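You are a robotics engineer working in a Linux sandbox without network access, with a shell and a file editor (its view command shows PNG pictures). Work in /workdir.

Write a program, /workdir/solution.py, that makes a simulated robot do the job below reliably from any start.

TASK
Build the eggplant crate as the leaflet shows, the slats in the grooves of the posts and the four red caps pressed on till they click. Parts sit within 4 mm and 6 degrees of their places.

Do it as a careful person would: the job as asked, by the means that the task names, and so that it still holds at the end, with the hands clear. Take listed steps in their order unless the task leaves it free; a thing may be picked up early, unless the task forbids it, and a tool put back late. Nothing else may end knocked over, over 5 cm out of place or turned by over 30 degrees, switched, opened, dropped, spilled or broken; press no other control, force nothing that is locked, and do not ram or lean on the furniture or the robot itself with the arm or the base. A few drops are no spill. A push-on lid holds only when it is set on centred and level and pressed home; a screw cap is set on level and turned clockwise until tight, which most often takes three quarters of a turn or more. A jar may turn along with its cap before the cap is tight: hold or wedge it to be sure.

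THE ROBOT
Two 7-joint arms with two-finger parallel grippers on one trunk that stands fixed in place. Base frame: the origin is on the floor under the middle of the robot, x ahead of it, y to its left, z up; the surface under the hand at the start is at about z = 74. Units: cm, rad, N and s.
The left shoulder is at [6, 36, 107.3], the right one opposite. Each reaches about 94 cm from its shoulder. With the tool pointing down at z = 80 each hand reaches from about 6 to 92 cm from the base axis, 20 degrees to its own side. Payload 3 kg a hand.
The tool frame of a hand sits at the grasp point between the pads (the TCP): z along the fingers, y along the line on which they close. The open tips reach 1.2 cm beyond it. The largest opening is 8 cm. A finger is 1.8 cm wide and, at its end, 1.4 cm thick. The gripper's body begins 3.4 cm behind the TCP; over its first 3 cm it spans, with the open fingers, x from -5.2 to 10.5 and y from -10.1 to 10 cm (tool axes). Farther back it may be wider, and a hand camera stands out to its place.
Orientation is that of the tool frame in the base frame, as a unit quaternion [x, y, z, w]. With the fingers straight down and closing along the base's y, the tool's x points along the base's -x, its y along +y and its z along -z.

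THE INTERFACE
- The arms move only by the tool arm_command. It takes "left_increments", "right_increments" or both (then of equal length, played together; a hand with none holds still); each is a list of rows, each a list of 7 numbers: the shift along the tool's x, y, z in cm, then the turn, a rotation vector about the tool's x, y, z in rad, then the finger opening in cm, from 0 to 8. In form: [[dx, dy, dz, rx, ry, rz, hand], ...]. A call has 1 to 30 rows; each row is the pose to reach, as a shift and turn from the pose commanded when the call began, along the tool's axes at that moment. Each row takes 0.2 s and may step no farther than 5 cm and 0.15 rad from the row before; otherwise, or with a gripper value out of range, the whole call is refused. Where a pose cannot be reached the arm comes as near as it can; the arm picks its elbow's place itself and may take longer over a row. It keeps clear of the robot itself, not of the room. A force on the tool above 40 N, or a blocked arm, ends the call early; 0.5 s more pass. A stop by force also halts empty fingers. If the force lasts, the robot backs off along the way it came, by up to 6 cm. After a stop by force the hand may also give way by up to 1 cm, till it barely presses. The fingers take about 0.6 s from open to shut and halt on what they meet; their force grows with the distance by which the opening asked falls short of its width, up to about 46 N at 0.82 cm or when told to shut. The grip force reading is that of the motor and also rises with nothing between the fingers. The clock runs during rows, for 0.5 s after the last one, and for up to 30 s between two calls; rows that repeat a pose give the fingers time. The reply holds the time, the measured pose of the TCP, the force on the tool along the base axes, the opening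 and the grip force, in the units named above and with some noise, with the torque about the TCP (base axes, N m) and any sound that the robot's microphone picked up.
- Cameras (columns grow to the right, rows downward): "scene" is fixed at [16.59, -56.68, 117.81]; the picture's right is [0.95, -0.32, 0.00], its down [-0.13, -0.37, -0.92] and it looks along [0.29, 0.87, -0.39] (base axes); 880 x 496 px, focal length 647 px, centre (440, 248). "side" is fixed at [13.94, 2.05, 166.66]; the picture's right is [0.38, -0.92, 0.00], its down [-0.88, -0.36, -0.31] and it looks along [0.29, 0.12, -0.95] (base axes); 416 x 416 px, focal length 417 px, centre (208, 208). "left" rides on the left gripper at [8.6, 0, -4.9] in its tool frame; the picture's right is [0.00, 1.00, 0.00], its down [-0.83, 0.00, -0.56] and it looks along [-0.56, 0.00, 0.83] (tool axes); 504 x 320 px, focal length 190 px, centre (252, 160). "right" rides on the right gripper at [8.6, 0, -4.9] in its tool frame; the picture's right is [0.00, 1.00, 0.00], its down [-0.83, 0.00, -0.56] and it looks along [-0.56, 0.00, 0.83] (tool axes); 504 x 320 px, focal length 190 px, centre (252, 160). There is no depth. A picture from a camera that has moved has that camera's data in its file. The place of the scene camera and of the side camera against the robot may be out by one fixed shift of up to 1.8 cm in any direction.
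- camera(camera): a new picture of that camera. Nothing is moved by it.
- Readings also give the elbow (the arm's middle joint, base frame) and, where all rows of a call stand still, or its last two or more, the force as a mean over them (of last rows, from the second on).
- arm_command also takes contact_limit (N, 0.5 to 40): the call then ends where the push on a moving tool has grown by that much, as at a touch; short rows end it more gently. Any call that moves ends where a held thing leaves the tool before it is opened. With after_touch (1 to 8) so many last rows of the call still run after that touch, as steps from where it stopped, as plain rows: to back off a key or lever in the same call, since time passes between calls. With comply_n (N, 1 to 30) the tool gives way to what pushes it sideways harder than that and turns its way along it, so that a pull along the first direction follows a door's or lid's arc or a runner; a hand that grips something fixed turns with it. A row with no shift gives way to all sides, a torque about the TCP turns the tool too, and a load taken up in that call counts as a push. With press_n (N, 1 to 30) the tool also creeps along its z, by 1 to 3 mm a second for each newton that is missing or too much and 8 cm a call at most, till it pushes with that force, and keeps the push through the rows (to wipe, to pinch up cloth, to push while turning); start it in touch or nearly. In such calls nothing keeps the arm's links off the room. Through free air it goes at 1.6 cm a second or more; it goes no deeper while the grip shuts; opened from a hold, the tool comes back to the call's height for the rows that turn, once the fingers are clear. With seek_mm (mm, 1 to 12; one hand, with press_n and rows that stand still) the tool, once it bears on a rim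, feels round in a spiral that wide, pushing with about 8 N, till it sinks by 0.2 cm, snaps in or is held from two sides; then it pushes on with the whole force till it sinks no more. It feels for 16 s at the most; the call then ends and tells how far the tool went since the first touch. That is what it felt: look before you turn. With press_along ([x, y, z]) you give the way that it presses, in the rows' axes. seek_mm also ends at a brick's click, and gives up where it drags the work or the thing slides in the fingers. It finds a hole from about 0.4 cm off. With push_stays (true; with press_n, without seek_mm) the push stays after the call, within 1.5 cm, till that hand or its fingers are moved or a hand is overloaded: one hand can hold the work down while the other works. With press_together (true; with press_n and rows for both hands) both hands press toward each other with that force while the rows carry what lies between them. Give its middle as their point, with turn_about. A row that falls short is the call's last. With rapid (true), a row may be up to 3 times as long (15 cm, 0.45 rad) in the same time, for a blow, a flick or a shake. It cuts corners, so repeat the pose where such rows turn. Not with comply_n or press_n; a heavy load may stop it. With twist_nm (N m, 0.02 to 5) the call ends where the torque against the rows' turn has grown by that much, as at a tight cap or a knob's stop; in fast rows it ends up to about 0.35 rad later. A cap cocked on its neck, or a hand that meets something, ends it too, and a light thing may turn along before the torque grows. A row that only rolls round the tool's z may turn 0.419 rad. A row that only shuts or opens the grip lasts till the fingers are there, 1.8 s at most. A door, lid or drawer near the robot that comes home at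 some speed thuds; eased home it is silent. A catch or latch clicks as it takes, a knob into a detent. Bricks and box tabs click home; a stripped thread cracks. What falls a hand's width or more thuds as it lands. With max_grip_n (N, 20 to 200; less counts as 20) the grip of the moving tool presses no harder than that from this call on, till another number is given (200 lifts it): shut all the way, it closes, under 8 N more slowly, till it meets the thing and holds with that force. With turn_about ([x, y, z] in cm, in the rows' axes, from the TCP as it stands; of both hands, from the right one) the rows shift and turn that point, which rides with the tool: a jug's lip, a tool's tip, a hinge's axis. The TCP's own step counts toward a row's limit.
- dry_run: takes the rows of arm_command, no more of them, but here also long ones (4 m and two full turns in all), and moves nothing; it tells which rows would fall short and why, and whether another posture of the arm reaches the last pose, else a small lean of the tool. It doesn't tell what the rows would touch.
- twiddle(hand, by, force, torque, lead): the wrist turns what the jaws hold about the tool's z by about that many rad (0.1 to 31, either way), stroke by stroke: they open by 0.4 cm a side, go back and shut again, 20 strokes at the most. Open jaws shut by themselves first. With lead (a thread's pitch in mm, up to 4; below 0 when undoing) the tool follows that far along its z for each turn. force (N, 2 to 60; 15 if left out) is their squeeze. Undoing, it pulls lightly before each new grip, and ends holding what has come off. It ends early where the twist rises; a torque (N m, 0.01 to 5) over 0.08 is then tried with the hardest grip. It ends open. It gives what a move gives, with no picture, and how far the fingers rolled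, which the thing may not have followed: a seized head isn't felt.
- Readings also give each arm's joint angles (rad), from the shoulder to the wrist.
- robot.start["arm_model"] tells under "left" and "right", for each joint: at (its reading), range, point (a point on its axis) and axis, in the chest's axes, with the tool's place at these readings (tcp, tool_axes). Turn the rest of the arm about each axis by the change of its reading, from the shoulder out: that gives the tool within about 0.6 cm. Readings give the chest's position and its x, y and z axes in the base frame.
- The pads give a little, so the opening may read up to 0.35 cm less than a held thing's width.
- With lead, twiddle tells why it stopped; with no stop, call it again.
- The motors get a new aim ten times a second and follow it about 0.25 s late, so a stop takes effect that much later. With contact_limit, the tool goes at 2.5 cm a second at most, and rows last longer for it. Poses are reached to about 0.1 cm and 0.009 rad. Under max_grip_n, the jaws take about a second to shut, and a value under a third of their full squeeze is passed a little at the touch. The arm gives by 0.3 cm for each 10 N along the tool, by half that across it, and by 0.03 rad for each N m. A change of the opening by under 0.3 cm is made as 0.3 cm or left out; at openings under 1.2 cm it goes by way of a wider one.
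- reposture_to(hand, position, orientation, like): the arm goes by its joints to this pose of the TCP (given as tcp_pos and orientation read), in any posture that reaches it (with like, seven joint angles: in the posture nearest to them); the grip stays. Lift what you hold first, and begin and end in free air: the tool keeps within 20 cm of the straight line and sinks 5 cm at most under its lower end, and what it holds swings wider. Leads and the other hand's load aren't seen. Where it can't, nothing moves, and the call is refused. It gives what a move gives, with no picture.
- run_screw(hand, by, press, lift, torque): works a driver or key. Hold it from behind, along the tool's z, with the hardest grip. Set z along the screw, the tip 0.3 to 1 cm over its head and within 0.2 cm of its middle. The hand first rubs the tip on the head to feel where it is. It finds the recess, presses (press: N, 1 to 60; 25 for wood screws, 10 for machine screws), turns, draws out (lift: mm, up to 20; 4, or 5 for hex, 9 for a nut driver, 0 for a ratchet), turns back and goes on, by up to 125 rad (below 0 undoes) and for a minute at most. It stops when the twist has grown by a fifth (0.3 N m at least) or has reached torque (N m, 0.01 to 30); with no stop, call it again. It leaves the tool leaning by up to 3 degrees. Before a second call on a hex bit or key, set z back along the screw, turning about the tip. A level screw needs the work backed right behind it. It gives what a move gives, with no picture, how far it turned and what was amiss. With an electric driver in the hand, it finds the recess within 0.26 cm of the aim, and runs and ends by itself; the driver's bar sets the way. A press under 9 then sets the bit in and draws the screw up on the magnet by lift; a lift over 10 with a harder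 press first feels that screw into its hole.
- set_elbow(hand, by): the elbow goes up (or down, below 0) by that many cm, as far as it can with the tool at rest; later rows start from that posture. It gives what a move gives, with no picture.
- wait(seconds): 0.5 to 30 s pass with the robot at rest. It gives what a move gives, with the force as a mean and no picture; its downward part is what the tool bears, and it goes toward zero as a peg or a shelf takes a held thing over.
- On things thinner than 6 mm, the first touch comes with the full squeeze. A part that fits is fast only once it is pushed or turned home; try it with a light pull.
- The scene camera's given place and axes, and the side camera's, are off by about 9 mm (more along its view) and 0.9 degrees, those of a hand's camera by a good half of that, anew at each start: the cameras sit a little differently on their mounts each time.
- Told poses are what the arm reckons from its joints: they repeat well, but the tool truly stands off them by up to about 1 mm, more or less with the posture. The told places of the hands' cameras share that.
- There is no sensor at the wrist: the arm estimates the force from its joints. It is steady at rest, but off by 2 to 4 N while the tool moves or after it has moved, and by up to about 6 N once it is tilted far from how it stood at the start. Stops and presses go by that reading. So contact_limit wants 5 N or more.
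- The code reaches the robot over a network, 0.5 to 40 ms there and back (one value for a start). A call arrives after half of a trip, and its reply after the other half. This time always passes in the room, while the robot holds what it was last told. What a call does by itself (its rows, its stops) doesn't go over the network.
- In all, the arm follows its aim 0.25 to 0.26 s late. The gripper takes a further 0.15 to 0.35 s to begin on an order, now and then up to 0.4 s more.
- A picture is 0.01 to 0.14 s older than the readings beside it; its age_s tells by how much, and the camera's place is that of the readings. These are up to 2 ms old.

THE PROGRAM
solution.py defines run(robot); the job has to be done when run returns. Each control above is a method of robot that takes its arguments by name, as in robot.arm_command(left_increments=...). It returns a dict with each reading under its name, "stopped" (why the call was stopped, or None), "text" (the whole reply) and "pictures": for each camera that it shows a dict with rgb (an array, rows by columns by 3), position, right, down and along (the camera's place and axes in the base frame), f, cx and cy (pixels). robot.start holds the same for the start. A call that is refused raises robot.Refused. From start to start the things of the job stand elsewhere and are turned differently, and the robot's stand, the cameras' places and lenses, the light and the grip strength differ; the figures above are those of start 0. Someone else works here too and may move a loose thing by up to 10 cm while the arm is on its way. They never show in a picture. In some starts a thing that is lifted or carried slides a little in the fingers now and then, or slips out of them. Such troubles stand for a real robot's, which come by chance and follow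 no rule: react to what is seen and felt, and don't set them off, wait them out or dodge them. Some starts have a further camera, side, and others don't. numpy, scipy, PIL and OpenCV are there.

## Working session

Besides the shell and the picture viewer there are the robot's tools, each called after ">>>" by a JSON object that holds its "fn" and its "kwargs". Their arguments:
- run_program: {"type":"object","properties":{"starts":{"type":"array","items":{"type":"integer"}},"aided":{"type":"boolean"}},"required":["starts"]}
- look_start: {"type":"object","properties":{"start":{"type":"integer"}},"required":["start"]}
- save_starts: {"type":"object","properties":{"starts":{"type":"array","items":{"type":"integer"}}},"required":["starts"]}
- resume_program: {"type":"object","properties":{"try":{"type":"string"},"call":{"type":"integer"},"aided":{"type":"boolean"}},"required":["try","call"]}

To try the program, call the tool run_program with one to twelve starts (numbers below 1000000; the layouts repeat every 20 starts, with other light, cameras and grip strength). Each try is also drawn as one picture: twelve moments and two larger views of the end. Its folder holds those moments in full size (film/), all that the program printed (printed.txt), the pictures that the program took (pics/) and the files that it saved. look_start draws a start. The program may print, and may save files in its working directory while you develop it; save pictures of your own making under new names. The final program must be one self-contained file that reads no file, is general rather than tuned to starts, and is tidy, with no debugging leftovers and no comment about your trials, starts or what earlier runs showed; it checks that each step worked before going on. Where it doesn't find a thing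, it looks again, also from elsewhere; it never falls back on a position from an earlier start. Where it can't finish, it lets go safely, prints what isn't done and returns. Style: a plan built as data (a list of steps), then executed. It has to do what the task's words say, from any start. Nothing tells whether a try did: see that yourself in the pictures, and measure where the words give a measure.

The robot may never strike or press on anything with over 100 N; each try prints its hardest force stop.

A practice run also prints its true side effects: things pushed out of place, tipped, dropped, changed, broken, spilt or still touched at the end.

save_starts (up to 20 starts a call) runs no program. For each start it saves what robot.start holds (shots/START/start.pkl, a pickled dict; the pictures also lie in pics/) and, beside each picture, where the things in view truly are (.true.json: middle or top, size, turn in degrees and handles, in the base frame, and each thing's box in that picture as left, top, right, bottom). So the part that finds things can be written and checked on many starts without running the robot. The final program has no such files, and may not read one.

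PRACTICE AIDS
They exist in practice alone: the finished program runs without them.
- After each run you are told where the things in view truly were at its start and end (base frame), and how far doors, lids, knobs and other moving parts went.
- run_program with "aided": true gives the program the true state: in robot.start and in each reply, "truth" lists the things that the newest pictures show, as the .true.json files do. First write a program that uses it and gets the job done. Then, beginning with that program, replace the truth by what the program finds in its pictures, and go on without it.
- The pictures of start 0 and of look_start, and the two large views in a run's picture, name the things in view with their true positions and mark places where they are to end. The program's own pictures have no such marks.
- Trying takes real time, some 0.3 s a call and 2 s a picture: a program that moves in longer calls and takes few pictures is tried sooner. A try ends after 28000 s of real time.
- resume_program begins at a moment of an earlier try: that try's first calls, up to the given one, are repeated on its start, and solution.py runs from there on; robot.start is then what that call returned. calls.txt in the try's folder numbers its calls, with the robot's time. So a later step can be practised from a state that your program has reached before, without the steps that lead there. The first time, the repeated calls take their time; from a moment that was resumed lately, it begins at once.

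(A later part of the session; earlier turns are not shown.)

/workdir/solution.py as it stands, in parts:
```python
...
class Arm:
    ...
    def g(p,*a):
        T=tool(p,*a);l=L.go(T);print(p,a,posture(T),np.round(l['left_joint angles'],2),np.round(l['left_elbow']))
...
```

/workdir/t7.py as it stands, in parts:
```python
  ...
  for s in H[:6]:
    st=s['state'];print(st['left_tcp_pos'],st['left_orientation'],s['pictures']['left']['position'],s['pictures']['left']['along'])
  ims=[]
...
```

```bash
mkdir -p /workdir/parts && cd /workdir/parts && cat > a_geometry.py <<'E'
"""Builds the eggplant crate: floor, posts, two rings of slats, divider, caps.

Lengths are in cm, angles in degrees unless a name says otherwise. A pose is a 4 x 4 matrix.
"""
import itertools
from functools import lru_cache

import cv2
import numpy as np
from scipy.spatial import ConvexHull, cKDTree
from scipy.spatial.transform import Rotation


# ------------------------------------------------------------------ geometry

UP = np.array([0.0, 0.0, 1.0])
DOWN = np.diag([-1.0, 1.0, -1.0])
SIGNS = (-1, 1)


def unit(v):
    return v / (np.linalg.norm(v, axis=-1, keepdims=True) + 1e-12)


def frame(axes=np.eye(3), origin=(0, 0, 0)):
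    T = np.eye(4)
    T[:3, :3], T[:3, 3] = axes, origin
    return T


def shift(x=0.0, y=0.0, z=0.0):
    return frame(origin=(x, y, z))


def turn(axis, degrees):
    return frame(Rotation.from_euler(axis, degrees, degrees=True).as_matrix())


def upright(x, y, z, yaw=0.0):
    return shift(x, y, z) @ turn('z', yaw)


def inv(T):
    return frame(T[:3, :3].T, -T[:3, :3].T @ T[:3, 3])


def apply(T, points):
    return np.asarray(points, float) @ T[:3, :3].T + T[:3, 3]


def twist(v):
    return frame(Rotation.from_rotvec(v[3:]).as_matrix(), v[:3])


def untwist(T):
    return np.r_[T[:3, 3], Rotation.from_matrix(T[:3, :3]).as_rotvec()]


def yaw_of(T):
    return np.degrees(np.arctan2(T[1, 0], T[0, 0]))


def lean_of(T):
    return np.degrees(np.arccos(np.clip(T[2, 2], -1, 1)))


def wrap(degrees):
    return (degrees + 180) % 360 - 180


def apart(A, B):
    """How far two poses lie from each other: (cm, degrees)."""
    d = untwist(inv(A) @ B)
    return np.linalg.norm(d[:3]), np.degrees(np.linalg.norm(d[3:]))


def loft(*levels):
    """The corners of a convex piece given by rectangles (z, x0, x1, y0, y1)."""
    return np.array([(x, y, z) for z, x0, x1, y0, y1 in levels for x in (x0, x1) for y in (y0, y1)], float)


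def box(x0, x1, y0, y1, z0, z1):
    return loft((z0, x0, x1, y0, y1), (z1, x0, x1, y0, y1))


def hull_planes(piece):
    planes = ConvexHull(piece).equations
    return planes[np.unique(planes.round(5) + 0.0, axis=0, return_index=True)[1]]


class Shape:
    """A union of convex pieces, with points along its outer edges."""

    def __init__(self, pieces, spacing=0.25):
        self.pieces = [np.asarray(piece, float) for piece in pieces]
        self.faces = [hull_planes(piece) for piece in self.pieces]
        self.planes = np.vstack(self.faces)
        self.first = np.cumsum([0] + [len(planes) for planes in self.faces[:-1]])
        self.corners = np.vstack(self.pieces)
        self.middle = (self.corners.min(0) + self.corners.max(0)) / 2
        self.radius = np.linalg.norm(self.corners - self.middle, axis=1).max()
        rows = np.vstack([self._sample(number, *edge, spacing) for number, edge in enumerate(self._edges())])
        self.points, self.tangents, self.face_a, self.face_b = (rows[:, k:k + 3] for k in (0, 3, 6, 9))
        self.step, self.from_end, self.edge = rows[:, 12], rows[:, 13], rows[:, 14].astype(int)

    def _edges(self):
        for piece, planes in zip(self.pieces, self.faces):
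            on = abs(piece @ planes[:, :3].T + planes[:, 3]) < 1e-4
            for a, b in itertools.combinations(range(len(planes)), 2):
                ends = piece[on[:, a] & on[:, b]]
                if len(ends) >= 2:
                    along = ends @ np.cross(planes[a, :3], planes[b, :3])
                    yield ends[along.argmin()], ends[along.argmax()], planes[a, :3], planes[b, :3]

    def _sample(self, number, start, end, a, b, spacing):
        length, tangent = np.linalg.norm(end - start), unit(end - start)
        count = int(round(length / spacing))
        along = (np.arange(count) + 0.5) * length / max(count, 1)
        points = start + np.outer(along, tangent)
        free = ~self.holds(points + 0.02 * (np.cross(a, tangent) + a)) & ~self.holds(points + 0.02 * (np.cross(tangent, b) + b))
        same = np.tile(np.r_[tangent, a, b, length / max(count, 1)], (count, 1))
        return np.c_[points, same, np.minimum(along, length - along), np.full(count, number)][free]

    def holds(self, points):
        depth = points @ self.planes[:, :3].T + self.planes[:, 3]
        return (np.maximum.reduceat(depth, self.first, axis=1) < 0).any(1)

    def hides(self, eye, points, grown=-0.002):
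        """Which of the points this shape covers when seen from eye, all in the shape's frame."""
        rays, to_middle = unit(points - eye), self.middle - eye
        near = to_middle @ to_middle - (rays @ to_middle) ** 2 < (self.radius + 0.3) ** 2
        hidden = np.zeros(len(points), bool)
        if near.any():
            rate = (points[near] - eye) @ self.planes[:, :3].T
            t = -(self.planes[:, :3] @ eye + self.planes[:, 3] - grown) / np.where(rate == 0, 1e-12, rate)
            enter = np.maximum.reduceat(np.where(rate < 0, t, 0), self.first, axis=1)
            leave = np.minimum.reduceat(np.where(rate >= 0, t, 1), self.first, axis=1)
            hidden[near] = (np.maximum(enter, 0) < np.minimum(leave, 1)).any(1)
        return hidden


class Thing:
    """A shape at a pose in the base frame."""

    def __init__(self, kind, pose, shape=None):
        self.kind, self.pose, self.shape = kind, pose, shape or SHAPES[kind]

    @property
    def middle(self):
        return apply(self.pose, self.shape.middle)
E
cat > b_kit.py <<'E'


# ------------------------------------------------------------------ the kit and the hand

TABLE = 74.0
DECK = 1.8                              # top of the crate's floor
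CORNER = (9.5, 6.2)                     # the sockets, from the floor's middle
POST_HEIGHT, TENON, SLAT_HEIGHT, DIVIDER_HEIGHT, CAP_HEIGHT, CAP_DEPTH = 9.6, 1.55, 4.4, 8.2, 1.6, 0.8
LONG, SHORT = 17.8, 11.2
RACK_BED, RACK_PITCH = 0.75, 3.4


def floor_shape(socket=0.73):
    x, y = CORNER
    pieces = [box(-8.1, 8.1, -2.2, 2.2, 0, DECK)]
    for a in SIGNS:
        pieces += [box(a * 8.1, a * 10.9, socket - y, y - socket, 0, DECK), box(-8.1, 8.1, a * 3.0, a * 7.4, 0, DECK),
                   box(a * 0.5, a * 1.23, -4.95, 4.95, DECK, 3.2)]
        for b in SIGNS:
            beside = b * (y - socket), b * (y + socket), 0, DECK
            pieces += [box(a * 8.1, a * 10.9, b * (y + socket), b * 7.6, 0, DECK),
                       box(a * 8.1, a * (x - socket), *beside), box(a * (x + socket), a * 10.9, *beside)]
    return Shape(pieces)


def post_shape(groove=0.4, tenon=0.665, bevel=0.12):
    """Origin in the middle of the shoulder; the grooves face +x and +y."""
    def lip(x0, x1, y0, y1):
        return loft((0, x0, x1, y0, y1), (POST_HEIGHT - 0.28, x0, x1, y0, y1),
                    (POST_HEIGHT, x0 + bevel, x1 - bevel, y0 + bevel, y1 - bevel))
    tip = tenon - bevel
    return Shape([box(-1.2, 0.5, -1.2, 0.5, 0, POST_HEIGHT),
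                  lip(0.38, 1.2, -1.2, -groove), lip(-1.2, -groove, 0.38, 1.2), lip(groove, 1.2, groove, 1.2),
                  loft((0, -tenon, tenon, -tenon, tenon), (0.3 - TENON, -tenon, tenon, -tenon, tenon), (-TENON, -tip, tip, -tip, tip))])


def board(x0, x1, height, bevel=0.08):
    whole, slim = (x0, x1, -0.35, 0.35), (x0 + bevel, x1 - bevel, bevel - 0.35, 0.35 - bevel)
    return loft((0, *slim), (0.3, *whole), (height - 0.3, *whole), (height, *slim))


def slat_shape(length):
    """Origin in the middle of the foot, x along the slat."""
    end = length / 2
    return Shape([box(1.6 - end, end - 1.6, -0.35, 0.35, 0.5, SLAT_HEIGHT - 0.5),
                  board(-end, 1.6 - end, SLAT_HEIGHT), board(end - 1.6, end, SLAT_HEIGHT)])


def rack_slots(count):
    return [RACK_PITCH * ((count - 1) / 2 - k) for k in range(count)]


def rack_shape(length, count):
    end, side = length / 2, RACK_PITCH * count / 2 - 0.1
    cuts = [side] + [y + d for y in rack_slots(count) for d in (0.5, -0.5)] + [-side]
    return Shape([box(-end - 0.35, end + 0.35, -side, side, 0, RACK_BED)] +
                 [box(a * (end - 1.3), a * (end - 0.3), y0, y1, RACK_BED, 2.1) for a in SIGNS for y0, y1 in zip(cuts[::2], cuts[1::2])])


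SHAPES = {
    'floor': floor_shape(),
    'post': post_shape(),
    'long slat': slat_shape(LONG),
    'short slat': slat_shape(SHORT),
    'divider': Shape([board(-5.7, 5.7, DIVIDER_HEIGHT)]),
    'cap': Shape([box(-1.55, 1.55, -1.55, 1.55, 0, CAP_HEIGHT)], 0.15),
    'post rack': Shape([box(-2.25, 2.25, -10.85, 10.85, 0, 2.05), box(-8.0, -2.2, -10.65, 10.65, 0, 0.4)]),
    'long rack': rack_shape(LONG, 4),
    'short rack': rack_shape(SHORT, 5),
    'leaflet': Shape([apply(shift(z=0.55) @ turn('y', 30), box(0, 0.15, -20.9, 20.9, 0, 30.3))], 0.5),
}

# What each rack holds when it is full, and where.
RACKS = {
    'long rack': [('long slat', shift(0, y, RACK_BED)) for y in rack_slots(4)],
    'short rack': [(kind, shift(0, y, RACK_BED)) for kind, y in zip(['short slat'] * 4 + ['divider'], rack_slots(5))],
    'post rack': [('post', shift(0, y, 2.05)) for y in (8.1, 2.7, -2.7, -8.1)],
}

# The hand camera on its mount, in the tool frame.
MOUNT = frame(np.array([(0, 1, 0), (-0.8268, 0, -0.5625), (-0.5625, 0, 0.8268)]).T, (8.6, 0, -4.9))

HAND_BODY = [
    loft((-3.4, -1.7, 1.7, -9.4, 9.4), (-4.5, -2.0, 2.0, -10.3, 10.1), (-9.0, -3.2, 3.2, -10.3, 10.2), (-12.5, -3.2, 3.2, -9.5, 10.2)),
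    box(-5.25, -2.0, -1.7, 1.7, -8.2, -4.5),                                            # box on its back
    np.array([(x, y, z) for x, z in ((9.25, -4.8), (11.1, -7.2), (9.2, -8.6), (7.4, -6.1)) for y in (-1.25, 1.25)]),    # camera
    np.array([(x, y, z) for x, z in ((2.5, -9.0), (8.0, -6.7), (8.4, -7.7), (2.9, -10.0)) for y in (-0.5, 0.5)]),       # its stalk
    box(-6.0, 5.0, -9.3, 5.0, -16.0, -10.7), box(-6.0, 6.0, -6.0, 6.0, -27.0, -16.0),   # wrist
]


def finger_pieces(opening):
    half = opening / 2
    return [piece * (1, side, 1) for side in SIGNS for piece in (
        box(-0.9, 0.9, half, half + 1.4, -0.7, 1.2),
        loft((-0.6, -0.95, 0.95, half + 0.5, half + 1.45), (-2.3, -1.05, 1.05, half + 0.3, half + 2.55),
             (-3.5, -1.05, 1.05, half + 0.3, half + 2.55)))]


@lru_cache(maxsize=None)
def finger_shape(opening):
    return Shape(finger_pieces(opening), 1.0)
E
cat > c_vision.py <<'E'


# ------------------------------------------------------------------ seeing

class Lens:
    """How a camera truly sits against its told place."""

    def __init__(self):
        self.error = np.eye(4)


class View:
    """A picture from a hand's camera."""

    def __init__(self, picture, lens, opening):
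        self.lens, self.slack = lens, np.eye(4)
        self.rgb = np.asarray(picture['rgb'], np.float32)
        self.soft = cv2.GaussianBlur(self.rgb, (0, 0), 0.7)
        self.focal, self.centre = picture['f'], np.array([picture['cx'], picture['cy']]) - 0.5
        self.limit = np.array(self.rgb.shape[1::-1]) - (4, 12)
        axes = Rotation.from_matrix(np.array([picture['right'], picture['down'], picture['along']], float).T).as_matrix()
        self.told = frame(axes, picture['position'])
        self.tool = self.told @ inv(MOUNT)
        self.fingers = Thing('fingers', self.tool, finger_shape(round(opening, 1)))

    @property
    def pose(self):
        return self.told @ self.lens.error @ self.slack

    def project(self, points):
        q = apply(inv(self.pose), points)
        return self.centre + self.focal * q[..., :2] / np.maximum(q[..., 2:], 1e-3)

    def shows(self, pixels):
        return (pixels > 3).all(-1) & (pixels < self.limit).all(-1)

    def on_level(self, pixels, z):
        """Where the rays through these pixels meet the level plane at z."""
        flat = (np.asarray(pixels, float) - self.centre) / self.focal
        rays = np.concatenate([flat, np.ones_like(flat[..., :1])], -1) @ self.pose[:3, :3].T
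        return self.pose[:3, 3] + rays * (z - self.pose[2, 3]) / np.minimum(rays[..., 2:], -1e-3)

    def covered(self, points, scenery):
        """Which of the points lie behind the fingers or behind things of the scenery."""
        hidden = np.zeros(len(points), bool)
        for thing in [self.fingers, *scenery]:
            back = inv(thing.pose)
            grown = 0.12 if thing is self.fingers else -0.002
            hidden |= thing.shape.hides(apply(back, self.pose[:3, 3]), apply(back, points), grown)
        return hidden


def sample(image, pixels):
    grid = pixels.reshape(-1, pixels.shape[-2], 2).astype(np.float32)
    found = cv2.remap(image, grid, None, cv2.INTER_CUBIC, borderMode=cv2.BORDER_REPLICATE)
    return found.reshape(pixels.shape[:-1] + image.shape[2:])


class Edges:
    """The edges of a thing that a view should show, and the nearest edges that it does show."""

    def __init__(self, view, thing, scenery):
        self.view, self.thing, shape = view, thing, thing.shape
        to_camera = inv(view.pose) @ thing.pose
        to_eye = inv(to_camera)[:3, 3] - shape.points
        facing_a, facing_b = (to_eye * shape.face_a).sum(1), (to_eye * shape.face_b).sum(1)
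        world, q = apply(thing.pose, shape.points), apply(to_camera, shape.points)
        pixels = view.project(world)
        index = np.flatnonzero((np.maximum(facing_a, facing_b) > 0) & (q[:, 2] > 1.5) & view.shows(pixels) & (world[:, 2] > TABLE - 1))
        index = index[~view.covered(world[index], {*scenery, thing})]
        q, tangent = q[index], shape.tangents[index] @ to_camera[:3, :3].T
        along = view.focal * (tangent[:, :2] - q[:, :2] / q[:, 2:] * tangent[:, 2:]) / q[:, 2:]
        self.index, self.pixels, self.scale = index, pixels[index], np.linalg.norm(along, axis=1)
        self.normals = unit(along)[:, ::-1] * (-1, 1)
        self.outline = (facing_a * facing_b)[index] < 0
        self.length = shape.step[index] * self.scale
        self.offset = self.weight = self.strength = np.zeros(len(index))

    def search(self, reach):
        """Looks across each edge, up to reach pixels far, for the likeliest step in colour."""
        if len(self.index) == 0:
            return self
        across = np.arange(-reach - 1.5, reach + 1.51, 0.5)
        line = self.pixels[:, None] + across[:, None] * self.normals[:, None]
        along = (self.normals[:, ::-1] * (1, -1))[:, None]
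        profile = sum(sample(self.view.soft, line + k * along) for k in (-1, 0, 1)) / 3
        slope = np.linalg.norm(profile[:, 2:] - profile[:, :-2], axis=2)
        peak = (slope[:, 1:-1] >= slope[:, :-2]) & (slope[:, 1:-1] > slope[:, 2:])
        merit = np.where(peak, np.minimum(slope[:, 1:-1], 25) * np.exp(-0.5 * (across[2:-2] / (0.6 * reach)) ** 2), 0)
        rows, best = np.arange(len(merit)), merit.argmax(1) + 1
        before, top, after = slope[rows, best - 1], slope[rows, best], slope[rows, best + 1]
        self.offset = across[best + 1] + 0.5 * np.clip(0.5 * (before - after) / np.minimum(before - 2 * top + after, -1e-6), -0.5, 0.5)
        self.strength = np.where(merit.max(1) > 0, top, 0)
        self.weight = np.minimum(self.length / 3, 1) * np.clip((self.strength - 3) / 10, 0, 1) * self.distinct()
        return self

    def distinct(self):
        """Less than 1 where an edge runs too near another one, or its own end, to be placed well."""
        shape, factor = self.thing.shape, np.ones(len(self.index))
        i, j = cKDTree(self.pixels).query_pairs(4.0, output_type='ndarray').T
        edge, gap = shape.edge[self.index], abs(((self.pixels[i] - self.pixels[j]) * self.normals[i]).sum(1))
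        crowded = (edge[i] != edge[j]) & (abs((self.normals[i] * self.normals[j]).sum(1)) > 0.9) & (gap > 0.3) & (gap < 2.5)
        factor[np.r_[i[crowded], j[crowded]]] = 0.15
        return np.where(shape.from_end[self.index] * self.scale < 1.5, 0.3, 1) * factor


def support(views, things, scenery):
    """The share of the things' outline that the views bear out, and its length in pixels."""
    met = whole = 0.0
    for view, thing in itertools.product(views, things):
        edges = Edges(view, thing, scenery).search(2)
        length = edges.length * edges.outline
        met += (length * np.clip((edges.strength - 2) / 4, 0, 1) * np.clip(1.6 - abs(edges.offset), 0, 1)).sum()
        whole += length.sum()
    return met / max(whole, 1e-6), whole


class Group:
    """Things that are fitted as one rigid body. play: its likely shift (cm) and turn (rad) about the pivot."""

    def __init__(self, things, play, pivot=None):
        self.things, self.play = list(things), play
        self.pivot = self.origin = self.things[0].pose if pivot is None else pivot

    def move_to(self, pivot):
        change, self.pivot = pivot @ inv(self.pivot), pivot
        for thing in self.things:
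            thing.pose = change @ thing.pose


STANDING = (2, 2, 0.02, 0.001, 0.001, 0.3)
LENS_PLAY = (0.5, 0.5, 0.5, 0.015, 0.015, 0.015)
ARM_PLAY = (0.04, 0.04, 0.04, 0.0007, 0.0007, 0.0007)
RIGID = (1e-6,) * 6


def fit(views, groups, scenery, reaches=(4, 3, 2, 2), lens=None):
    """Moves the groups, and the lens if one is given, till their edges lie on those in the views."""
    count = len(groups)
    slack_play = ARM_PLAY if len(views) > 1 else RIGID
    stiffness = np.concatenate([g.play for g in groups] + [LENS_PLAY if lens else RIGID] + [slack_play] * len(views)) ** -2.0
    scenery = {*scenery, *(thing for group in groups for thing in group.things)}
    for reach in reaches:
        seen = [(k, i, Edges(view, thing, scenery).search(reach))
                for k, view in enumerate(views) for i, group in enumerate(groups) for thing in group.things]
        for _ in range(4):
            now = [inv(g.origin) @ g.pivot for g in groups] + [lens.error if lens else np.eye(4)] + [v.slack for v in views]
            normal, pull = np.diag(stiffness), -stiffness * np.concatenate([untwist(T) for T in now])
            for k, i, edges in seen:
                if len(edges.index) < 3:
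                    continue
                view, n = edges.view, edges.normals
                p = apply(inv(groups[i].pivot) @ edges.thing.pose, edges.thing.shape.points[edges.index])
                to_camera = inv(view.pose) @ groups[i].pivot
                q = apply(to_camera, p)
                miss = ((edges.pixels - view.centre - view.focal * q[:, :2] / q[:, 2:]) * n).sum(1) + edges.offset
                by_point = view.focal / q[:, 2:] * np.c_[n, -(n * q[:, :2]).sum(1) / q[:, 2]]
                by_shift, by_camera = by_point @ to_camera[:3, :3], -np.c_[by_point, np.cross(q, by_point)]
                slopes = np.c_[by_shift, np.cross(p, by_shift), by_camera, by_camera]
                weight = edges.weight / (1 + (miss / (0.2 * reach)) ** 2) ** 2
                columns = (6 * np.array([[i], [count], [count + 1 + k]]) + np.arange(6)).ravel()
                normal[np.ix_(columns, columns)] += slopes.T @ (slopes * weight[:, None])
                pull[columns] += slopes.T @ (weight * miss)
            steps = np.linalg.solve(normal, pull).reshape(-1, 6)
            for group, step in zip(groups, steps):
                group.move_to(group.pivot @ twist(step))
            if lens:
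                lens.error = lens.error @ twist(steps[count])
            for view, step in zip(views, steps[count + 1:]):
                view.slack = view.slack @ twist(step)


def edge_field(rgb, blur):
    """Per pixel, the direction of the edge there as (cos, sin) of twice its angle, shorter where it is faint."""
    light = np.log(np.maximum(rgb, 0) + 25)
    gx, gy = (cv2.Sobel(light, cv2.CV_32F, *order, scale=1 / 8) for order in ((1, 0), (0, 1)))
    field = np.dstack([(gx * gx - gy * gy).sum(2), 2 * (gx * gy).sum(2)])
    return cv2.GaussianBlur(field / (np.linalg.norm(field, axis=2, keepdims=True) + 0.003), (0, 0), blur)


class Overhead:
    """Views redrawn as seen from straight above, level by level, for searching the whole table."""
    CELL = 0.25

    def __init__(self, views, area):
        self.views, self.fields = views, {}
        x0, x1, y0, y1 = area
        self.grid = np.dstack(np.meshgrid(np.arange(x0, x1, self.CELL), np.arange(y0, y1, self.CELL)))

    def redrawn(self, height):
        points = np.dstack([self.grid, np.full(self.grid.shape[:2], TABLE + height)])
        for view in self.views:
            pixels = view.project(points)
            valid = view.shows(pixels) & ~view.covered(points.reshape(-1, 3), []).reshape(pixels.shape[:2])
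            yield sample(view.rgb, pixels), valid

    def field(self, height):
        if height not in self.fields:
            layers = [(edge_field(rgb, 1.0) * valid[..., None], valid) for rgb, valid in self.redrawn(height)]
            self.fields[height] = sum(f for f, _ in layers) / np.maximum(sum(v.astype(np.float32) for _, v in layers), 1)[..., None]
        return self.fields[height]

    def search(self, members, yaws, allowed=True, count=3, highest=13):
        """The likeliest standing poses of a set of (shape, pose in the set), as (merit, pose), by its upper edges."""
        points, tangents, lengths = upper_edges(members, highest)
        heights = np.round(points[:, 2] * 2) / 2
        half = int(np.linalg.norm(points[:, :2], axis=1).max() / self.CELL) + 2
        best, best_yaw = np.full(self.grid.shape[:2], -1.0), np.zeros(self.grid.shape[:2])
        for yaw in yaws:
            T = turn('z', yaw)
            cells, along = np.round(apply(T, points)[:, :2] / self.CELL).astype(int) + half, apply(T, tangents)
            across = -lengths[:, None] * np.c_[along[:, 0] ** 2 - along[:, 1] ** 2, 2 * along[:, 0] * along[:, 1]] / lengths.sum()
            merit = 0
            for height in np.unique(heights):
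                kernel, level = np.zeros((2 * half + 1, 2 * half + 1, 2), np.float32), heights == height
                np.add.at(kernel, (cells[level, 1], cells[level, 0]), across[level])
                merit = merit + sum(cv2.filter2D(self.field(height)[..., k], -1, kernel[..., k], borderType=cv2.BORDER_CONSTANT) for k in (0, 1))
            best_yaw, best = np.where(merit > best, yaw, best_yaw), np.maximum(merit, best)
        best, found = np.where(allowed, best, -1), []
        for _ in range(count):
            cell = np.unravel_index(best.argmax(), best.shape)
            found.append((best[cell], upright(*self.grid[cell], TABLE, best_yaw[cell])))
            best[np.linalg.norm(self.grid - self.grid[cell], axis=2) < 1.5] = -1
        return found


def upper_edges(members, highest):
    """The edge points of a set of (shape, pose) that show from anywhere above: points, tangents, lengths."""
    points = np.vstack([apply(T, shape.points) for shape, T in members])
    tangents = np.vstack([shape.tangents @ T[:3, :3].T for shape, T in members])
    lengths = np.concatenate([shape.step for shape, _ in members])
    keep = (abs(tangents[:, 2]) < 0.9) & (points[:, 2] > 0.2) & (points[:, 2] < highest)
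    for eye in ((15, 15, 50), (15, -15, 50), (-15, 15, 50), (-15, -15, 50)):
        for shape, T in members:
            keep &= ~shape.hides(apply(inv(T), eye), apply(inv(T), points))
    return points[keep], tangents[keep] * (1, 1, 0), lengths[keep]
E
cd /workdir; cat > build.py <<'E'
import sys,glob
src=''.join(open(f).read() for f in sorted(glob.glob('parts/[a-y]_*.py')))
open('core.py','w').write(src)
for extra in sys.argv[1:]: src+='\n\n'+open(extra).read()
open('solution.py','w').write(src)
E
cat > dev.py <<'E'
from core import *
import pickle,glob,time
def overlay(view, things, zoom=3, crop=None, scenery=None):
    im = cv2.resize(view.rgb, None, fx=zoom, fy=zoom, interpolation=cv2.INTER_CUBIC).clip(0, 255).astype(np.uint8)
    for t in things:
        e=Edges(view,t,scenery or things)
        for p, oo in zip(e.pixels, e.outline):
            u = ((p + 0.5) * zoom - 0.5) * 16
            cv2.circle(im, (int(u[0]), int(u[1])), 10, (255, 0, 255) if oo else (0, 255, 255), -1, cv2.LINE_AA, 4)
    if crop is not None:
        x0,y0,x1,y1=[int(c*zoom) for c in crop]; im=im[max(y0,0):y1,max(x0,0):x1]
    return im
def save(im,name='v/a.png'): cv2.imwrite(name, np.clip(im,0,255).astype(np.uint8)[..., ::-1])
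def tile(ims,cols):
    h=max(i.shape[0] for i in ims);w=max(i.shape[1] for i in ims)
    ims=[np.pad(i,((0,h-i.shape[0]),(0,w-i.shape[1]),(0,0))) for i in ims]
    ims+=[ims[0]*0]*(-len(ims)%cols)
    return np.vstack([np.hstack(ims[k:k+cols]) for k in range(0,len(ims),cols)])
def edge_report(views,things,scenery,minn=15,key=None):
    acc={}
    for v in views:
      for t in things:
        m=Edges(v,t,scenery).search(3)
        if len(m.index)<3: continue
        M=inv(v.pose)@t.pose;p=t.shape.points[m.index];q=apply(M,p);n=m.normals
        b=(v.focal/q[:,2:]*np.c_[n,-(n*q[:,:2]).sum(1)/q[:,2]])@M[:3,:3]
        for e in np.unique(t.shape.edge[m.index]):
            s=t.shape.edge[m.index]==e
            A=acc.setdefault((t.kind,e),[t.shape,[],[],[]]);A[1].append(b[s]);A[2].append(m.offset[s]);A[3].append(m.weight[s])
    for (kind,e),(sh,b,r,w) in acc.items():
        b,r,w=np.vstack(b),np.concatenate(r),np.concatenate(w)
        if w.sum()<minn: continue
        x=np.zeros(3)
        for c in (2,1,0.6,0.6,0.6):
            ww=w/(1+((r-b@x)/c)**2)**2
            H=b.T@(b*ww[:,None]);x=np.linalg.solve(H+np.eye(3)*30,b.T@(ww*r))
        sd=np.sqrt(np.diag(np.linalg.inv(H+np.eye(3)*30)))
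        P=sh.points[sh.edge==e];mid=P.mean(0);ax=np.argmax(abs(sh.tangents[sh.edge==e][0]))
        if key and not key(mid,ax,x): continue
        print(kind,' '.join('%s=%.2f%+.2f%s'%('xyz'[a],mid[a],x[a],'?' if sd[a]>0.03 else '') if a!=ax else '(%.1f)'%mid[a] for a in range(3)),'n',int(w.sum()))
E
python build.py; cat > t10.py <<'E'
from dev import *
for d in sorted(glob.glob('runs/006_*'))[:10]:
    shots,log,start=pickle.load(open(d+'/shots.pkl','rb'))
    v=View(shots[0]['pictures']['left'],Lens(),8);t=time.time()
    O=Overhead([v],(20,95,-25,70));out=[]
    for kind,yaws in (('floor',range(0,180,3)),('long rack',range(-90,90,3)),('short rack',range(-180,180,3)),('post rack',range(-180,180,3)),('leaflet',range(-30,31,2))):
        mem=[(SHAPES[kind],np.eye(4))]+[(SHAPES[k],T) for k,T in RACKS.get(kind,[])]
        r=O.search(mem,yaws,highest=5 if kind=='leaflet' else 13)
        out.append('%s (%.1f %.1f %d) '%(kind[:2],*r[0][1][:2,3],round(yaw_of(r[0][1])))+'/'.join('%.2f'%m for m,_ in r[:2]))
    tr=shots[0]['truth'];g=lambda n:np.mean([x['centre'][:2] for x in tr if x['name'] in n],0).round(1)
    print(d[-7:],' '.join(out),'%.1fs'%(time.time()-t));print('   true',g(['crate floor']),g(['long slat']),g(['short slat','divider']),g(['corner post']))
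E
python t10.py
```

```text
start20 fl (54.8 16.5 93) 0.66/0.40 lo (45.0 38.0 -12) 0.56/0.52 sh (40.2 -8.2 -3) 0.50/0.49 po (54.8 16.5 -177) 0.24/0.22 le (68.8 13.8 0) 0.71/0.67 22.2s
   true [54.3 16.8] [44.4 38.6] [39.1 -7.9] [36.2 14.6]
start21 fl (51.0 14.8 93) 0.62/0.36 lo (48.8 40.2 12) 0.57/0.52 sh (48.5 38.5 12) 0.50/0.49 po (50.8 14.8 -180) 0.26/0.22 le (66.2 25.8 16) 0.67/0.63 23.4s
   true [51.1 14.4] [48.9 40.2] [46.3 -8.4] [37.4 15.7]
start22 fl (56.5 22.0 90) 0.66/0.38 lo (54.2 49.5 -3) 0.58/0.58 sh (50.0 -0.5 3) 0.56/0.53 po (54.2 36.0 -93) 0.24/0.24 le (70.8 21.8 10) 0.71/0.67 24.0s
   true [56.  22.1] [53.4 45.8] [49.6 -0.1] [41.8 21.1]
start24 fl (51.5 14.5 87) 0.67/0.41 lo (52.8 37.8 -15) 0.56/0.53 sh (54.2 -8.2 174) 0.52/0.52 po (51.5 15.8 177) 0.24/0.23 le (68.8 8.8 -2) 0.70/0.68 25.5s
   true [51.  14.3] [52.4 36.8] [ 53.5 -11.6] [37.2 14.3]
start25 fl (53.2 20.2 93) 0.63/0.41 lo (52.0 45.5 9) 0.60/0.56 sh (54.5 -2.2 0) 0.55/0.52 po (53.0 46.5 99) 0.25/0.24 le (66.5 23.8 6) 0.70/0.69 24.7s
   true [53.1 20. ] [51.8 44.9] [54.4 -2.1] [40.2 20.3]
start26 fl (54.0 14.2 96) 0.60/0.37 lo (50.2 40.5 -6) 0.55/0.50 sh (50.0 38.8 -6) 0.47/0.47 po (54.2 13.0 -174) 0.24/0.23 le (69.0 14.2 -12) 0.61/0.59 26.6s
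   true [53.4 14.7] [50.1 39.8] [ 51.2 -10.8] [37.6 15.8]
start27 fl (51.8 19.5 0) 0.64/0.40 lo (43.2 37.0 0) 0.56/0.50 sh (51.2 -8.0 0) 0.52/0.48 po (51.8 19.2 -90) 0.26/0.24 le (67.2 12.8 -6) 0.70/0.67 26.8s
   true [52.2 19.3] [43.7 37.1] [51.2 -8.8] [36.5 15.7]
start28 fl (72.8 14.8 93) 0.66/0.36 lo (66.0 36.5 3) 0.60/0.53 sh (63.0 34.8 3) 0.54/0.50 po (74.0 14.2 0) 0.28/0.23 le (88.8 7.5 12) 0.57/0.55 25.4s
   true [72.6 14.5] [65.9 36.3] [74.  -7.4] [55.5 15.9]
start29 fl (69.2 24.2 84) 0.63/0.37 lo (60.2 50.2 6) 0.60/0.58 sh (56.5 2.2 0) 0.57/0.55 po (51.8 24.8 0) 0.24/0.23 le (39.5 -4.2 0) 0.55/0.54 26.8s
   true [69.6 24.8] [60.6 50.4] [56.7  2.9] [52.2 25.4]
_start3 fl (58.2 22.0 93) 0.66/0.36 lo (51.2 46.0 24) 0.59/0.55 sh (51.0 -1.5 9) 0.52/0.50 po (59.0 21.8 3) 0.24/0.22 le (69.8 8.0 4) 0.63/0.63 26.0s
   true [58.2 21.5] [51.4 46.1] [50.5 -2.3] [43.5 21.8]
```

```bash
cd /workdir; cat > t11.py <<'E'
from dev import *
rows={}
for d in sorted(glob.glob('runs/006_*'))[:10]:
    shots,log,start=pickle.load(open(d+'/shots.pkl','rb'))
    s=shots[0];v=View(s['pictures']['left'],Lens(),8)
    L=np.log(v.soft+10);tab=np.median(L[60:200,100:400].reshape(-1,3)[(L[60:200,100:400,2]-L[60:200,100:400,0]).ravel()>0.15],0)
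    def col(P,pick=None):
        px=v.project(P);c=sample(L,px[None])[0]
        if pick: c=c[np.argsort(c.sum(1))[int(len(c)*pick):]]
        return np.median(c,0)
    out={'table':tab}
    g=lambda a,b,z:np.array([(x,y,z) for x in np.linspace(-a,a,15) for y in np.linspace(-b,b,15)])
    for t in s['truth']:
        T=upright(*t['centre'],t['yaw']);n=t['name']
        if n=='crate floor': out['floor']=col(apply(T,g(10,7,.2)))
        if n=='long slat': out['ltop']=col(apply(T,g(7,1,1.7)),.7)
        if n=='short slat': out['stop']=col(apply(T,g(4,1,1.7)),.7)
        if n=='divider': out['div']=col(apply(T,g(4,.1,2)))
        if n=='corner cap': out['cap']=col(apply(T,g(.7,.7,.8)))
        if n=='corner post': out['post']=col(apply(T,g(.7,.7,3)))
    P=np.mean([t['centre'] for t in s['truth'] if t['name']=='corner post'],0);out['plate']=col(g(1.5,7,0)+(P[0]-5.5,P[1],74.4))
    out['wall']=np.median(L[20:120,470:500].reshape(-1,3),0)
    for k,c in out.items(): rows.setdefault(k,[]).append((c.mean()-(tab.mean() if k!='table' else 0),c[0]-c[2],c[1]-(c[0]+c[2])/2))
for k,r in rows.items():
    r=np.array(r);print('%6s'%k,' '.join('%s %.2f..%.2f'%(n,a,b) for n,a,b in zip(('lum','warm','green'),r.min(0),r.max(0))))
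E
python t11.py
```

```text
 table lum 4.56..4.94 warm -0.32..-0.18 green 0.06..0.13
 floor lum -0.06..0.16 warm 0.53..0.70 green 0.09..0.15
  post lum -0.80..-0.04 warm 0.30..0.68 green -0.00..0.23
  ltop lum -0.19..0.03 warm 0.50..0.68 green 0.07..0.14
  stop lum -0.57..0.28 warm 0.38..0.53 green 0.07..0.17
   div lum -0.87..-0.58 warm -0.06..0.12 green 0.57..0.70
   cap lum -0.44..0.17 warm 0.73..1.13 green -0.36..-0.20
 plate lum -0.51..0.01 warm 0.29..0.42 green -0.09..0.10
  wall lum -0.24..0.03 warm -0.69..-0.48 green 0.50..0.55
```

```bash
cd /workdir; python - <<'E'
s=open('parts/c_vision.py').read()
s=s[:s.index('def edge_field')]
s+='''def ramp(value, low, high):
    return np.clip((value - low) / (high - low), 0, 1)


def colours(view):
    """Per pixel, from 0 to 1, how much it looks like each of the materials."""
    light = np.log(view.soft + 10)
    bright, warm, green = light.mean(2), light[..., 0] - light[..., 2], light[..., 1] - light[..., ::2].mean(2)
    table = ramp(warm, -0.05, -0.15) * ramp(green, 0.35, 0.25)
    bright = bright - np.median(bright[table > 0.5] if (table > 0.5).any() else bright)
    red = ramp(warm, 0.45, 0.6) * ramp(green, -0.08, -0.18)
    wood = ramp(warm, 0.05, 0.25) * ramp(green, 0.45, 0.3) * (1 - red)
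    return {'table': table, 'red': red, 'wood': wood, 'pale': wood * ramp(bright, -0.8, 0.3), 'dark': wood * ramp(bright, 0.2, -0.2),
            'green': ramp(green, 0.3, 0.45) * ramp(warm, -0.35, -0.2), 'paper': ramp(bright, 0.1, 0.3) * ramp(abs(warm), 0.3, 0.2)}


def ring(x0, x1, y0, y1, width=1.2):
    return [(x0 - width, x0, y0, y1), (x1, x1 + width, y0, y1), (x0, x1, y0 - width, y0), (x0, x1, y1, y1 + width)]


def strips(length, places, width=0.7):
    return [(-length / 2, length / 2, y - width / 2, y + width / 2) for y in places]


def slat_rack_look(length, slots):
    top, between = RACK_BED + SLAT_HEIGHT - 0.4, [y + d for y in slots for d in (-1.0, 1.0)]
    beyond = [(a * (length / 2 + 0.4), a * (length / 2 + 1.6), y - 0.35, y + 0.35) for a in SIGNS for y in slots]
    return [('pale', top, 1.5, strips(length, slots)), ('pale', top, -1.0, strips(length, between)), ('pale', top, -0.5, beyond)]


# How the things look from above: (material, height, weight, rectangles x0, x1, y0, y1).
LOOKS = {
    'floor': [('pale', DECK, 1, [(-10.9, 10.9, -7.6, 7.6)]), ('pale', DECK, -1, ring(-10.9, 10.9, -7.6, 7.6))],
    'long rack': slat_rack_look(LONG, rack_slots(4)),
    'short rack': slat_rack_look(SHORT, rack_slots(5)[:4]) + [('green', 7.5, 0.5, strips(SHORT, rack_slots(5)[4:]))],
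    'post rack': [('dark', 0.5, 1, [(-8, 2.25, -10.7, 10.7)]), ('wood', 0.5, -1, ring(-8, 2.25, -10.7, 10.7)),
                  ('wood', 11.0, 0.5, strips(2.4, (8.1, 2.7, -2.7, -8.1), 2.4))],
    'leaflet': [('paper', 0.6, 1, [(0, 1.0, -20.9, 20.9)]), ('paper', 0.6, -0.7, [(-1.2, 0, -20.9, 20.9)]),
                ('paper', 0.6, -0.3, [(0, 1.0, 21.2, 23), (0, 1.0, -23, -21.2)])],
}


class Overhead:
    """Views redrawn as seen from straight above, for searching the whole table."""
    CELL = 0.25

    def __init__(self, views, area=(15, 100, -30, 75)):
        self.views, self.colours, self.maps = views, [colours(view) for view in views], {}
        self.grid = np.dstack(np.meshgrid(np.arange(*area[:2], self.CELL), np.arange(*area[2:], self.CELL)))

    def map(self, material, height):
        if (material, height) not in self.maps:
            points, total, count = np.dstack([self.grid, np.full(self.grid.shape[:2], TABLE + height)]), 0, 1e-6
            for view, colour in zip(self.views, self.colours):
                pixels = view.project(points)
                seen = view.shows(pixels) * (sample(view.finger_mask(), pixels) < 0.5)
                total, count = total + seen * sample(colour[material], pixels), count + seen
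            self.maps[material, height] = (total / count).astype(np.float32)
        return self.maps[material, height]

    def search(self, look, allowed=True, count=3):
        """The likeliest places of a standing thing with this look, as (merit, pose)."""
        half = int(max(np.hypot(r[i], r[j]) for *_, rectangles in look for r in rectangles for i in (0, 1) for j in (2, 3)) / self.CELL) + 2
        kernels = {}
        for material, height, weight, rectangles in look:
            layer = np.zeros((2 * half + 1, 2 * half + 1), np.float32)
            for rectangle in rectangles:
                x0, x1, y0, y1 = np.round(np.array(rectangle) / self.CELL).astype(int) + half
                layer[min(y0, y1):max(y0, y1) + 1, min(x0, x1):max(x0, x1) + 1] = 1
            kernels[material, height] = kernels.get((material, height), 0) + weight * layer / layer.sum()
        best, best_yaw = np.full(self.grid.shape[:2], -1.0), np.zeros(self.grid.shape[:2])
        for yaw in range(0, 360, 3):
            turning = cv2.getRotationMatrix2D((half, half), -yaw, 1)
            merit = sum(cv2.filter2D(self.map(*key), -1, cv2.warpAffine(kernel, turning, kernel.shape), borderType=cv2.BORDER_CONSTANT)
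                        for key, kernel in kernels.items())
            best_yaw, best = np.where(merit > best, yaw, best_yaw), np.maximum(merit, best)
        best, found = np.where(allowed, best, -1), []
        for _ in range(count):
            cell = np.unravel_index(best.argmax(), best.shape)
            found.append((best[cell], upright(*self.grid[cell], TABLE, best_yaw[cell])))
            best[np.linalg.norm(self.grid - self.grid[cell], axis=2) < 2.5] = -1
        return found
'''
s=s.replace('''    def covered(self, points''','''    def mask(self, thing):
        """1 where the thing is in the picture."""
        mask = np.zeros(self.rgb.shape[:2], np.float32)
        for piece in thing.shape.pieces:
            corners = self.project(apply(thing.pose, piece)).clip(-4000, 4000).round().astype(np.int32)
            cv2.fillConvexPoly(mask, cv2.convexHull(corners), 1)
        return mask

    def covered(self, points''').replace('view.finger_mask()','view.mask(view.fingers)')
open('parts/c_vision.py','w').write(s)
E
python build.py; cat > t10.py <<'E'
from dev import *
for d in sorted(glob.glob('runs/006_*'))[:10]:
    shots,log,start=pickle.load(open(d+'/shots.pkl','rb'))
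    v=View(shots[0]['pictures']['left'],Lens(),8);t=time.time()
    O=Overhead([v]);out=[]
    tr=shots[0]['truth'];g=lambda n:np.mean([x['centre'][:2] for x in tr if x['name'] in n],0).round(1)
    true=[g(['crate floor']),g(['long slat']),g(['short slat','divider']),g(['corner post']),0]
    for kind,p in zip(LOOKS,true):
        r=O.search(LOOKS[kind])
        out.append('%s (%.1f %.1f %d) '%(kind[:2],*(r[0][1][:2,3]-p),round(yaw_of(r[0][1])))+'/'.join('%.2f'%m for m,_ in r[:2]))
    print(d[-2:],' '.join(out),'%.1fs'%(time.time()-t))
E
python t10.py
```

```text
20 fl (0.5 -0.3 96) 0.66/0.48 lo (0.4 -0.9 -12) 0.70/0.58 sh (0.9 -0.1 -6) 1.45/1.14 po (1.0 -0.3 0) 1.02/0.83 le (68.8 14.0 0) 0.81/0.68 9.2s
21 fl (-0.1 0.3 90) 0.59/0.43 lo (-0.1 -0.2 -168) 0.65/0.50 sh (-0.0 0.9 -3) 1.32/1.06 po (0.4 0.3 -6) 1.18/0.96 le (66.2 26.0 15) 0.82/0.69 9.2s
22 fl (0.8 -0.4 90) 0.43/0.40 lo (0.6 -0.0 177) 0.68/0.55 sh (0.4 -0.4 3) 1.38/1.07 po (0.7 -0.1 0) 1.22/1.03 le (71.0 21.2 9) 0.79/0.69 9.1s
24 fl (0.5 0.2 87) 0.55/0.41 lo (0.4 0.7 -15) 0.69/0.58 sh (0.2 0.1 -6) 1.40/1.08 po (0.3 0.4 3) 1.07/0.89 le (68.8 8.0 0) 0.75/0.64 9.2s
25 fl (0.4 0.2 90) 0.48/0.37 lo (0.5 0.4 9) 0.66/0.60 sh (0.1 0.1 0) 1.47/1.10 po (0.3 0.2 0) 1.18/0.99 le (66.8 22.8 6) 0.78/0.71 9.3s
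26 fl (0.6 -0.9 96) 0.45/0.38 lo (0.1 0.5 174) 0.58/0.48 sh (0.5 -1.7 24) 1.27/1.04 po (-0.1 -0.3 -3) 1.02/0.88 le (69.5 16.0 -12) 0.70/0.66 9.6s
27 fl (-0.5 0.2 0) 0.65/0.49 lo (-0.5 -0.4 0) 0.72/0.58 sh (0.0 0.8 0) 1.45/1.11 po (0.0 0.3 0) 1.11/0.91 le (67.2 12.5 -6) 0.83/0.71 8.6s
28 fl (0.2 0.2 93) 0.59/0.42 lo (-0.2 -0.3 0) 0.73/0.62 sh (0.0 0.7 -6) 0.90/0.79 po (0.5 0.3 -3) 0.99/0.95 le (88.2 10.0 12) 0.69/0.69 7.3s
29 fl (-0.1 -0.6 -96) 0.53/0.47 lo (-0.4 -0.4 6) 0.71/0.60 sh (-0.2 -0.6 0) 1.45/1.08 po (-0.2 -0.6 0) 1.19/1.08 le (99.8 29.0 180) 0.74/0.74 7.9s
t3 fl (0.3 0.5 -87) 0.54/0.46 lo (0.1 -0.1 24) 0.61/0.51 sh (0.5 0.8 9) 1.32/1.08 po (0.5 0.4 12) 1.26/1.01 le (69.8 7.8 6) 0.76/0.69 9.8s
```

```bash
cd /workdir; cat > t12.py <<'E'
from dev import *
for d in ('runs/004_start0','runs/005_start3'):
    shots,log,start=pickle.load(open(d+'/shots.pkl','rb'))
    n=0
    for s,p,R,l in log[-22:] if '005' in d else log[2:24]:
        if s!='left': continue
        M=frame(Rotation.from_quat(l['left_orientation']).as_matrix(),l['left_tcp_pos'])
        print(p.round(1),(M[:3,3]-p).round(2),(Rotation.from_matrix(M[:3,:3]@R.T).as_rotvec()*1000).round(0),l['left_grip_width'],l.get('left_mean force'));n+=1
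        if n>13: break
    print()
import json
print({tuple(t['foot_top_z']) for f in glob.glob('shots/*/pics/*.true.json') for t in json.load(open(f)) if t['name']=='crate floor'})
E
python t12.py
```

```text
Traceback (most recent call last):
  File "/workdir/t12.py", line 3, in <module>
    shots,log,start=pickle.load(open(d+'/shots.pkl','rb'))
    ^^^^^^^^^^^^^^^
ValueError: too many values to unpack (expected 3)
```

```bash
cd /workdir; sed -i "s#('runs/004_start0','runs/005_start3')#('runs/005_start3',)#; s/log\[-22:\]/log[8:]/; s/n>13/n>17/" t12.py; python t12.py
```

```text
[56.6 23.1 91.2] [-0.01 -0.03  0.01] [ 0.  3. -3.] 8.0 [-0.24, -1.0, -0.54]
[58.2 20.5 90. ] [0.04 0.01 0.02] [ 1.  4. -4.] 8.0 [-0.1, -0.97, -0.1]
[58.2 27.5 92.2] [-0.01 -0.    0.02] [ 0.  0. -1.] 8.0 [0.05, 0.42, 0.35]
[59.8 23.1 91.2] [-0.02 -0.08  0.  ] [-1.  1. -0.] 8.0 [-0.33, -2.03, -0.81]
[59.1 21.7 91.3] [-0.02  0.01  0.02] [-0. -2. -3.] 8.0 [-1.76, -0.89, -0.62]
[55. 21. 95.] [ 0.01 -0.08  0.03] [ 3.  0. -3.] 8.0 [-0.24, -0.37, -1.39]
[60. 16. 83.] [ 0.   -0.01  0.02] [-0.  1.  0.] 8.0 [-0.14, -0.98, -0.49]
[60.  9. 85.] [-0.06 -0.04  0.07] [-0.  1.  0.] 8.0 [-0.74, -0.98, -1.31]
[60. 20. 83.] [-0.04  0.02  0.03] [-2.  3.  0.] 8.0 [0.67, -0.14, -1.81]
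[60. 20. 92.] [-0.01 -0.09  0.  ] [-2.  3.  0.] 8.0 [0.24, -0.11, 0.16]
[60. 21. 92.] [-0.02 -0.05  0.02] [ 2.  2. -4.] 8.0 [-1.22, -1.74, -0.45]
[62. 21. 84.] [-0.01 -0.06 -0.01] [ 2.  2. -4.] 8.0 [0.29, -1.52, -1.94]
[60. 21. 95.] [-0.05 -0.06  0.02] [ 2.  2. -4.] 8.0 [-0.08, -0.16, -0.38]
[44.2 22.  90.7] [-0.01  0.02  0.  ] [ 2.  2. -4.] 8.0 [-0.88, 0.61, -0.52]
[47.3 22.  89. ] [-0.05 -0.03  0.04] [-2. -1.  0.] 8.0 [-0.9, 0.89, -0.79]
[44.8 23.3 90.4] [-0.05 -0.01 -0.02] [-1.  5. -3.] 8.0 [-0.16, -0.7, -1.75]
[44.1 24.3 90.3] [-0.03  0.   -0.02] [-5. -3. -1.] 8.0 [0.23, -1.01, -1.59]
[44.8 20.7 90.4] [-0.02 -0.01  0.03] [ 2. -4. -0.] 8.0 [-0.69, -0.17, -0.54]
Traceback (most recent call last):
  File "/workdir/t12.py", line 12, in <module>
    print({tuple(t['foot_top_z']) for f in glob.glob('shots/*/pics/*.true.json') for t in json.load(open(f)) if t['name']=='crate floor'})
                                                                                                                ~^^^^^^^^
TypeError: string indices must be integers, not 'str'
```

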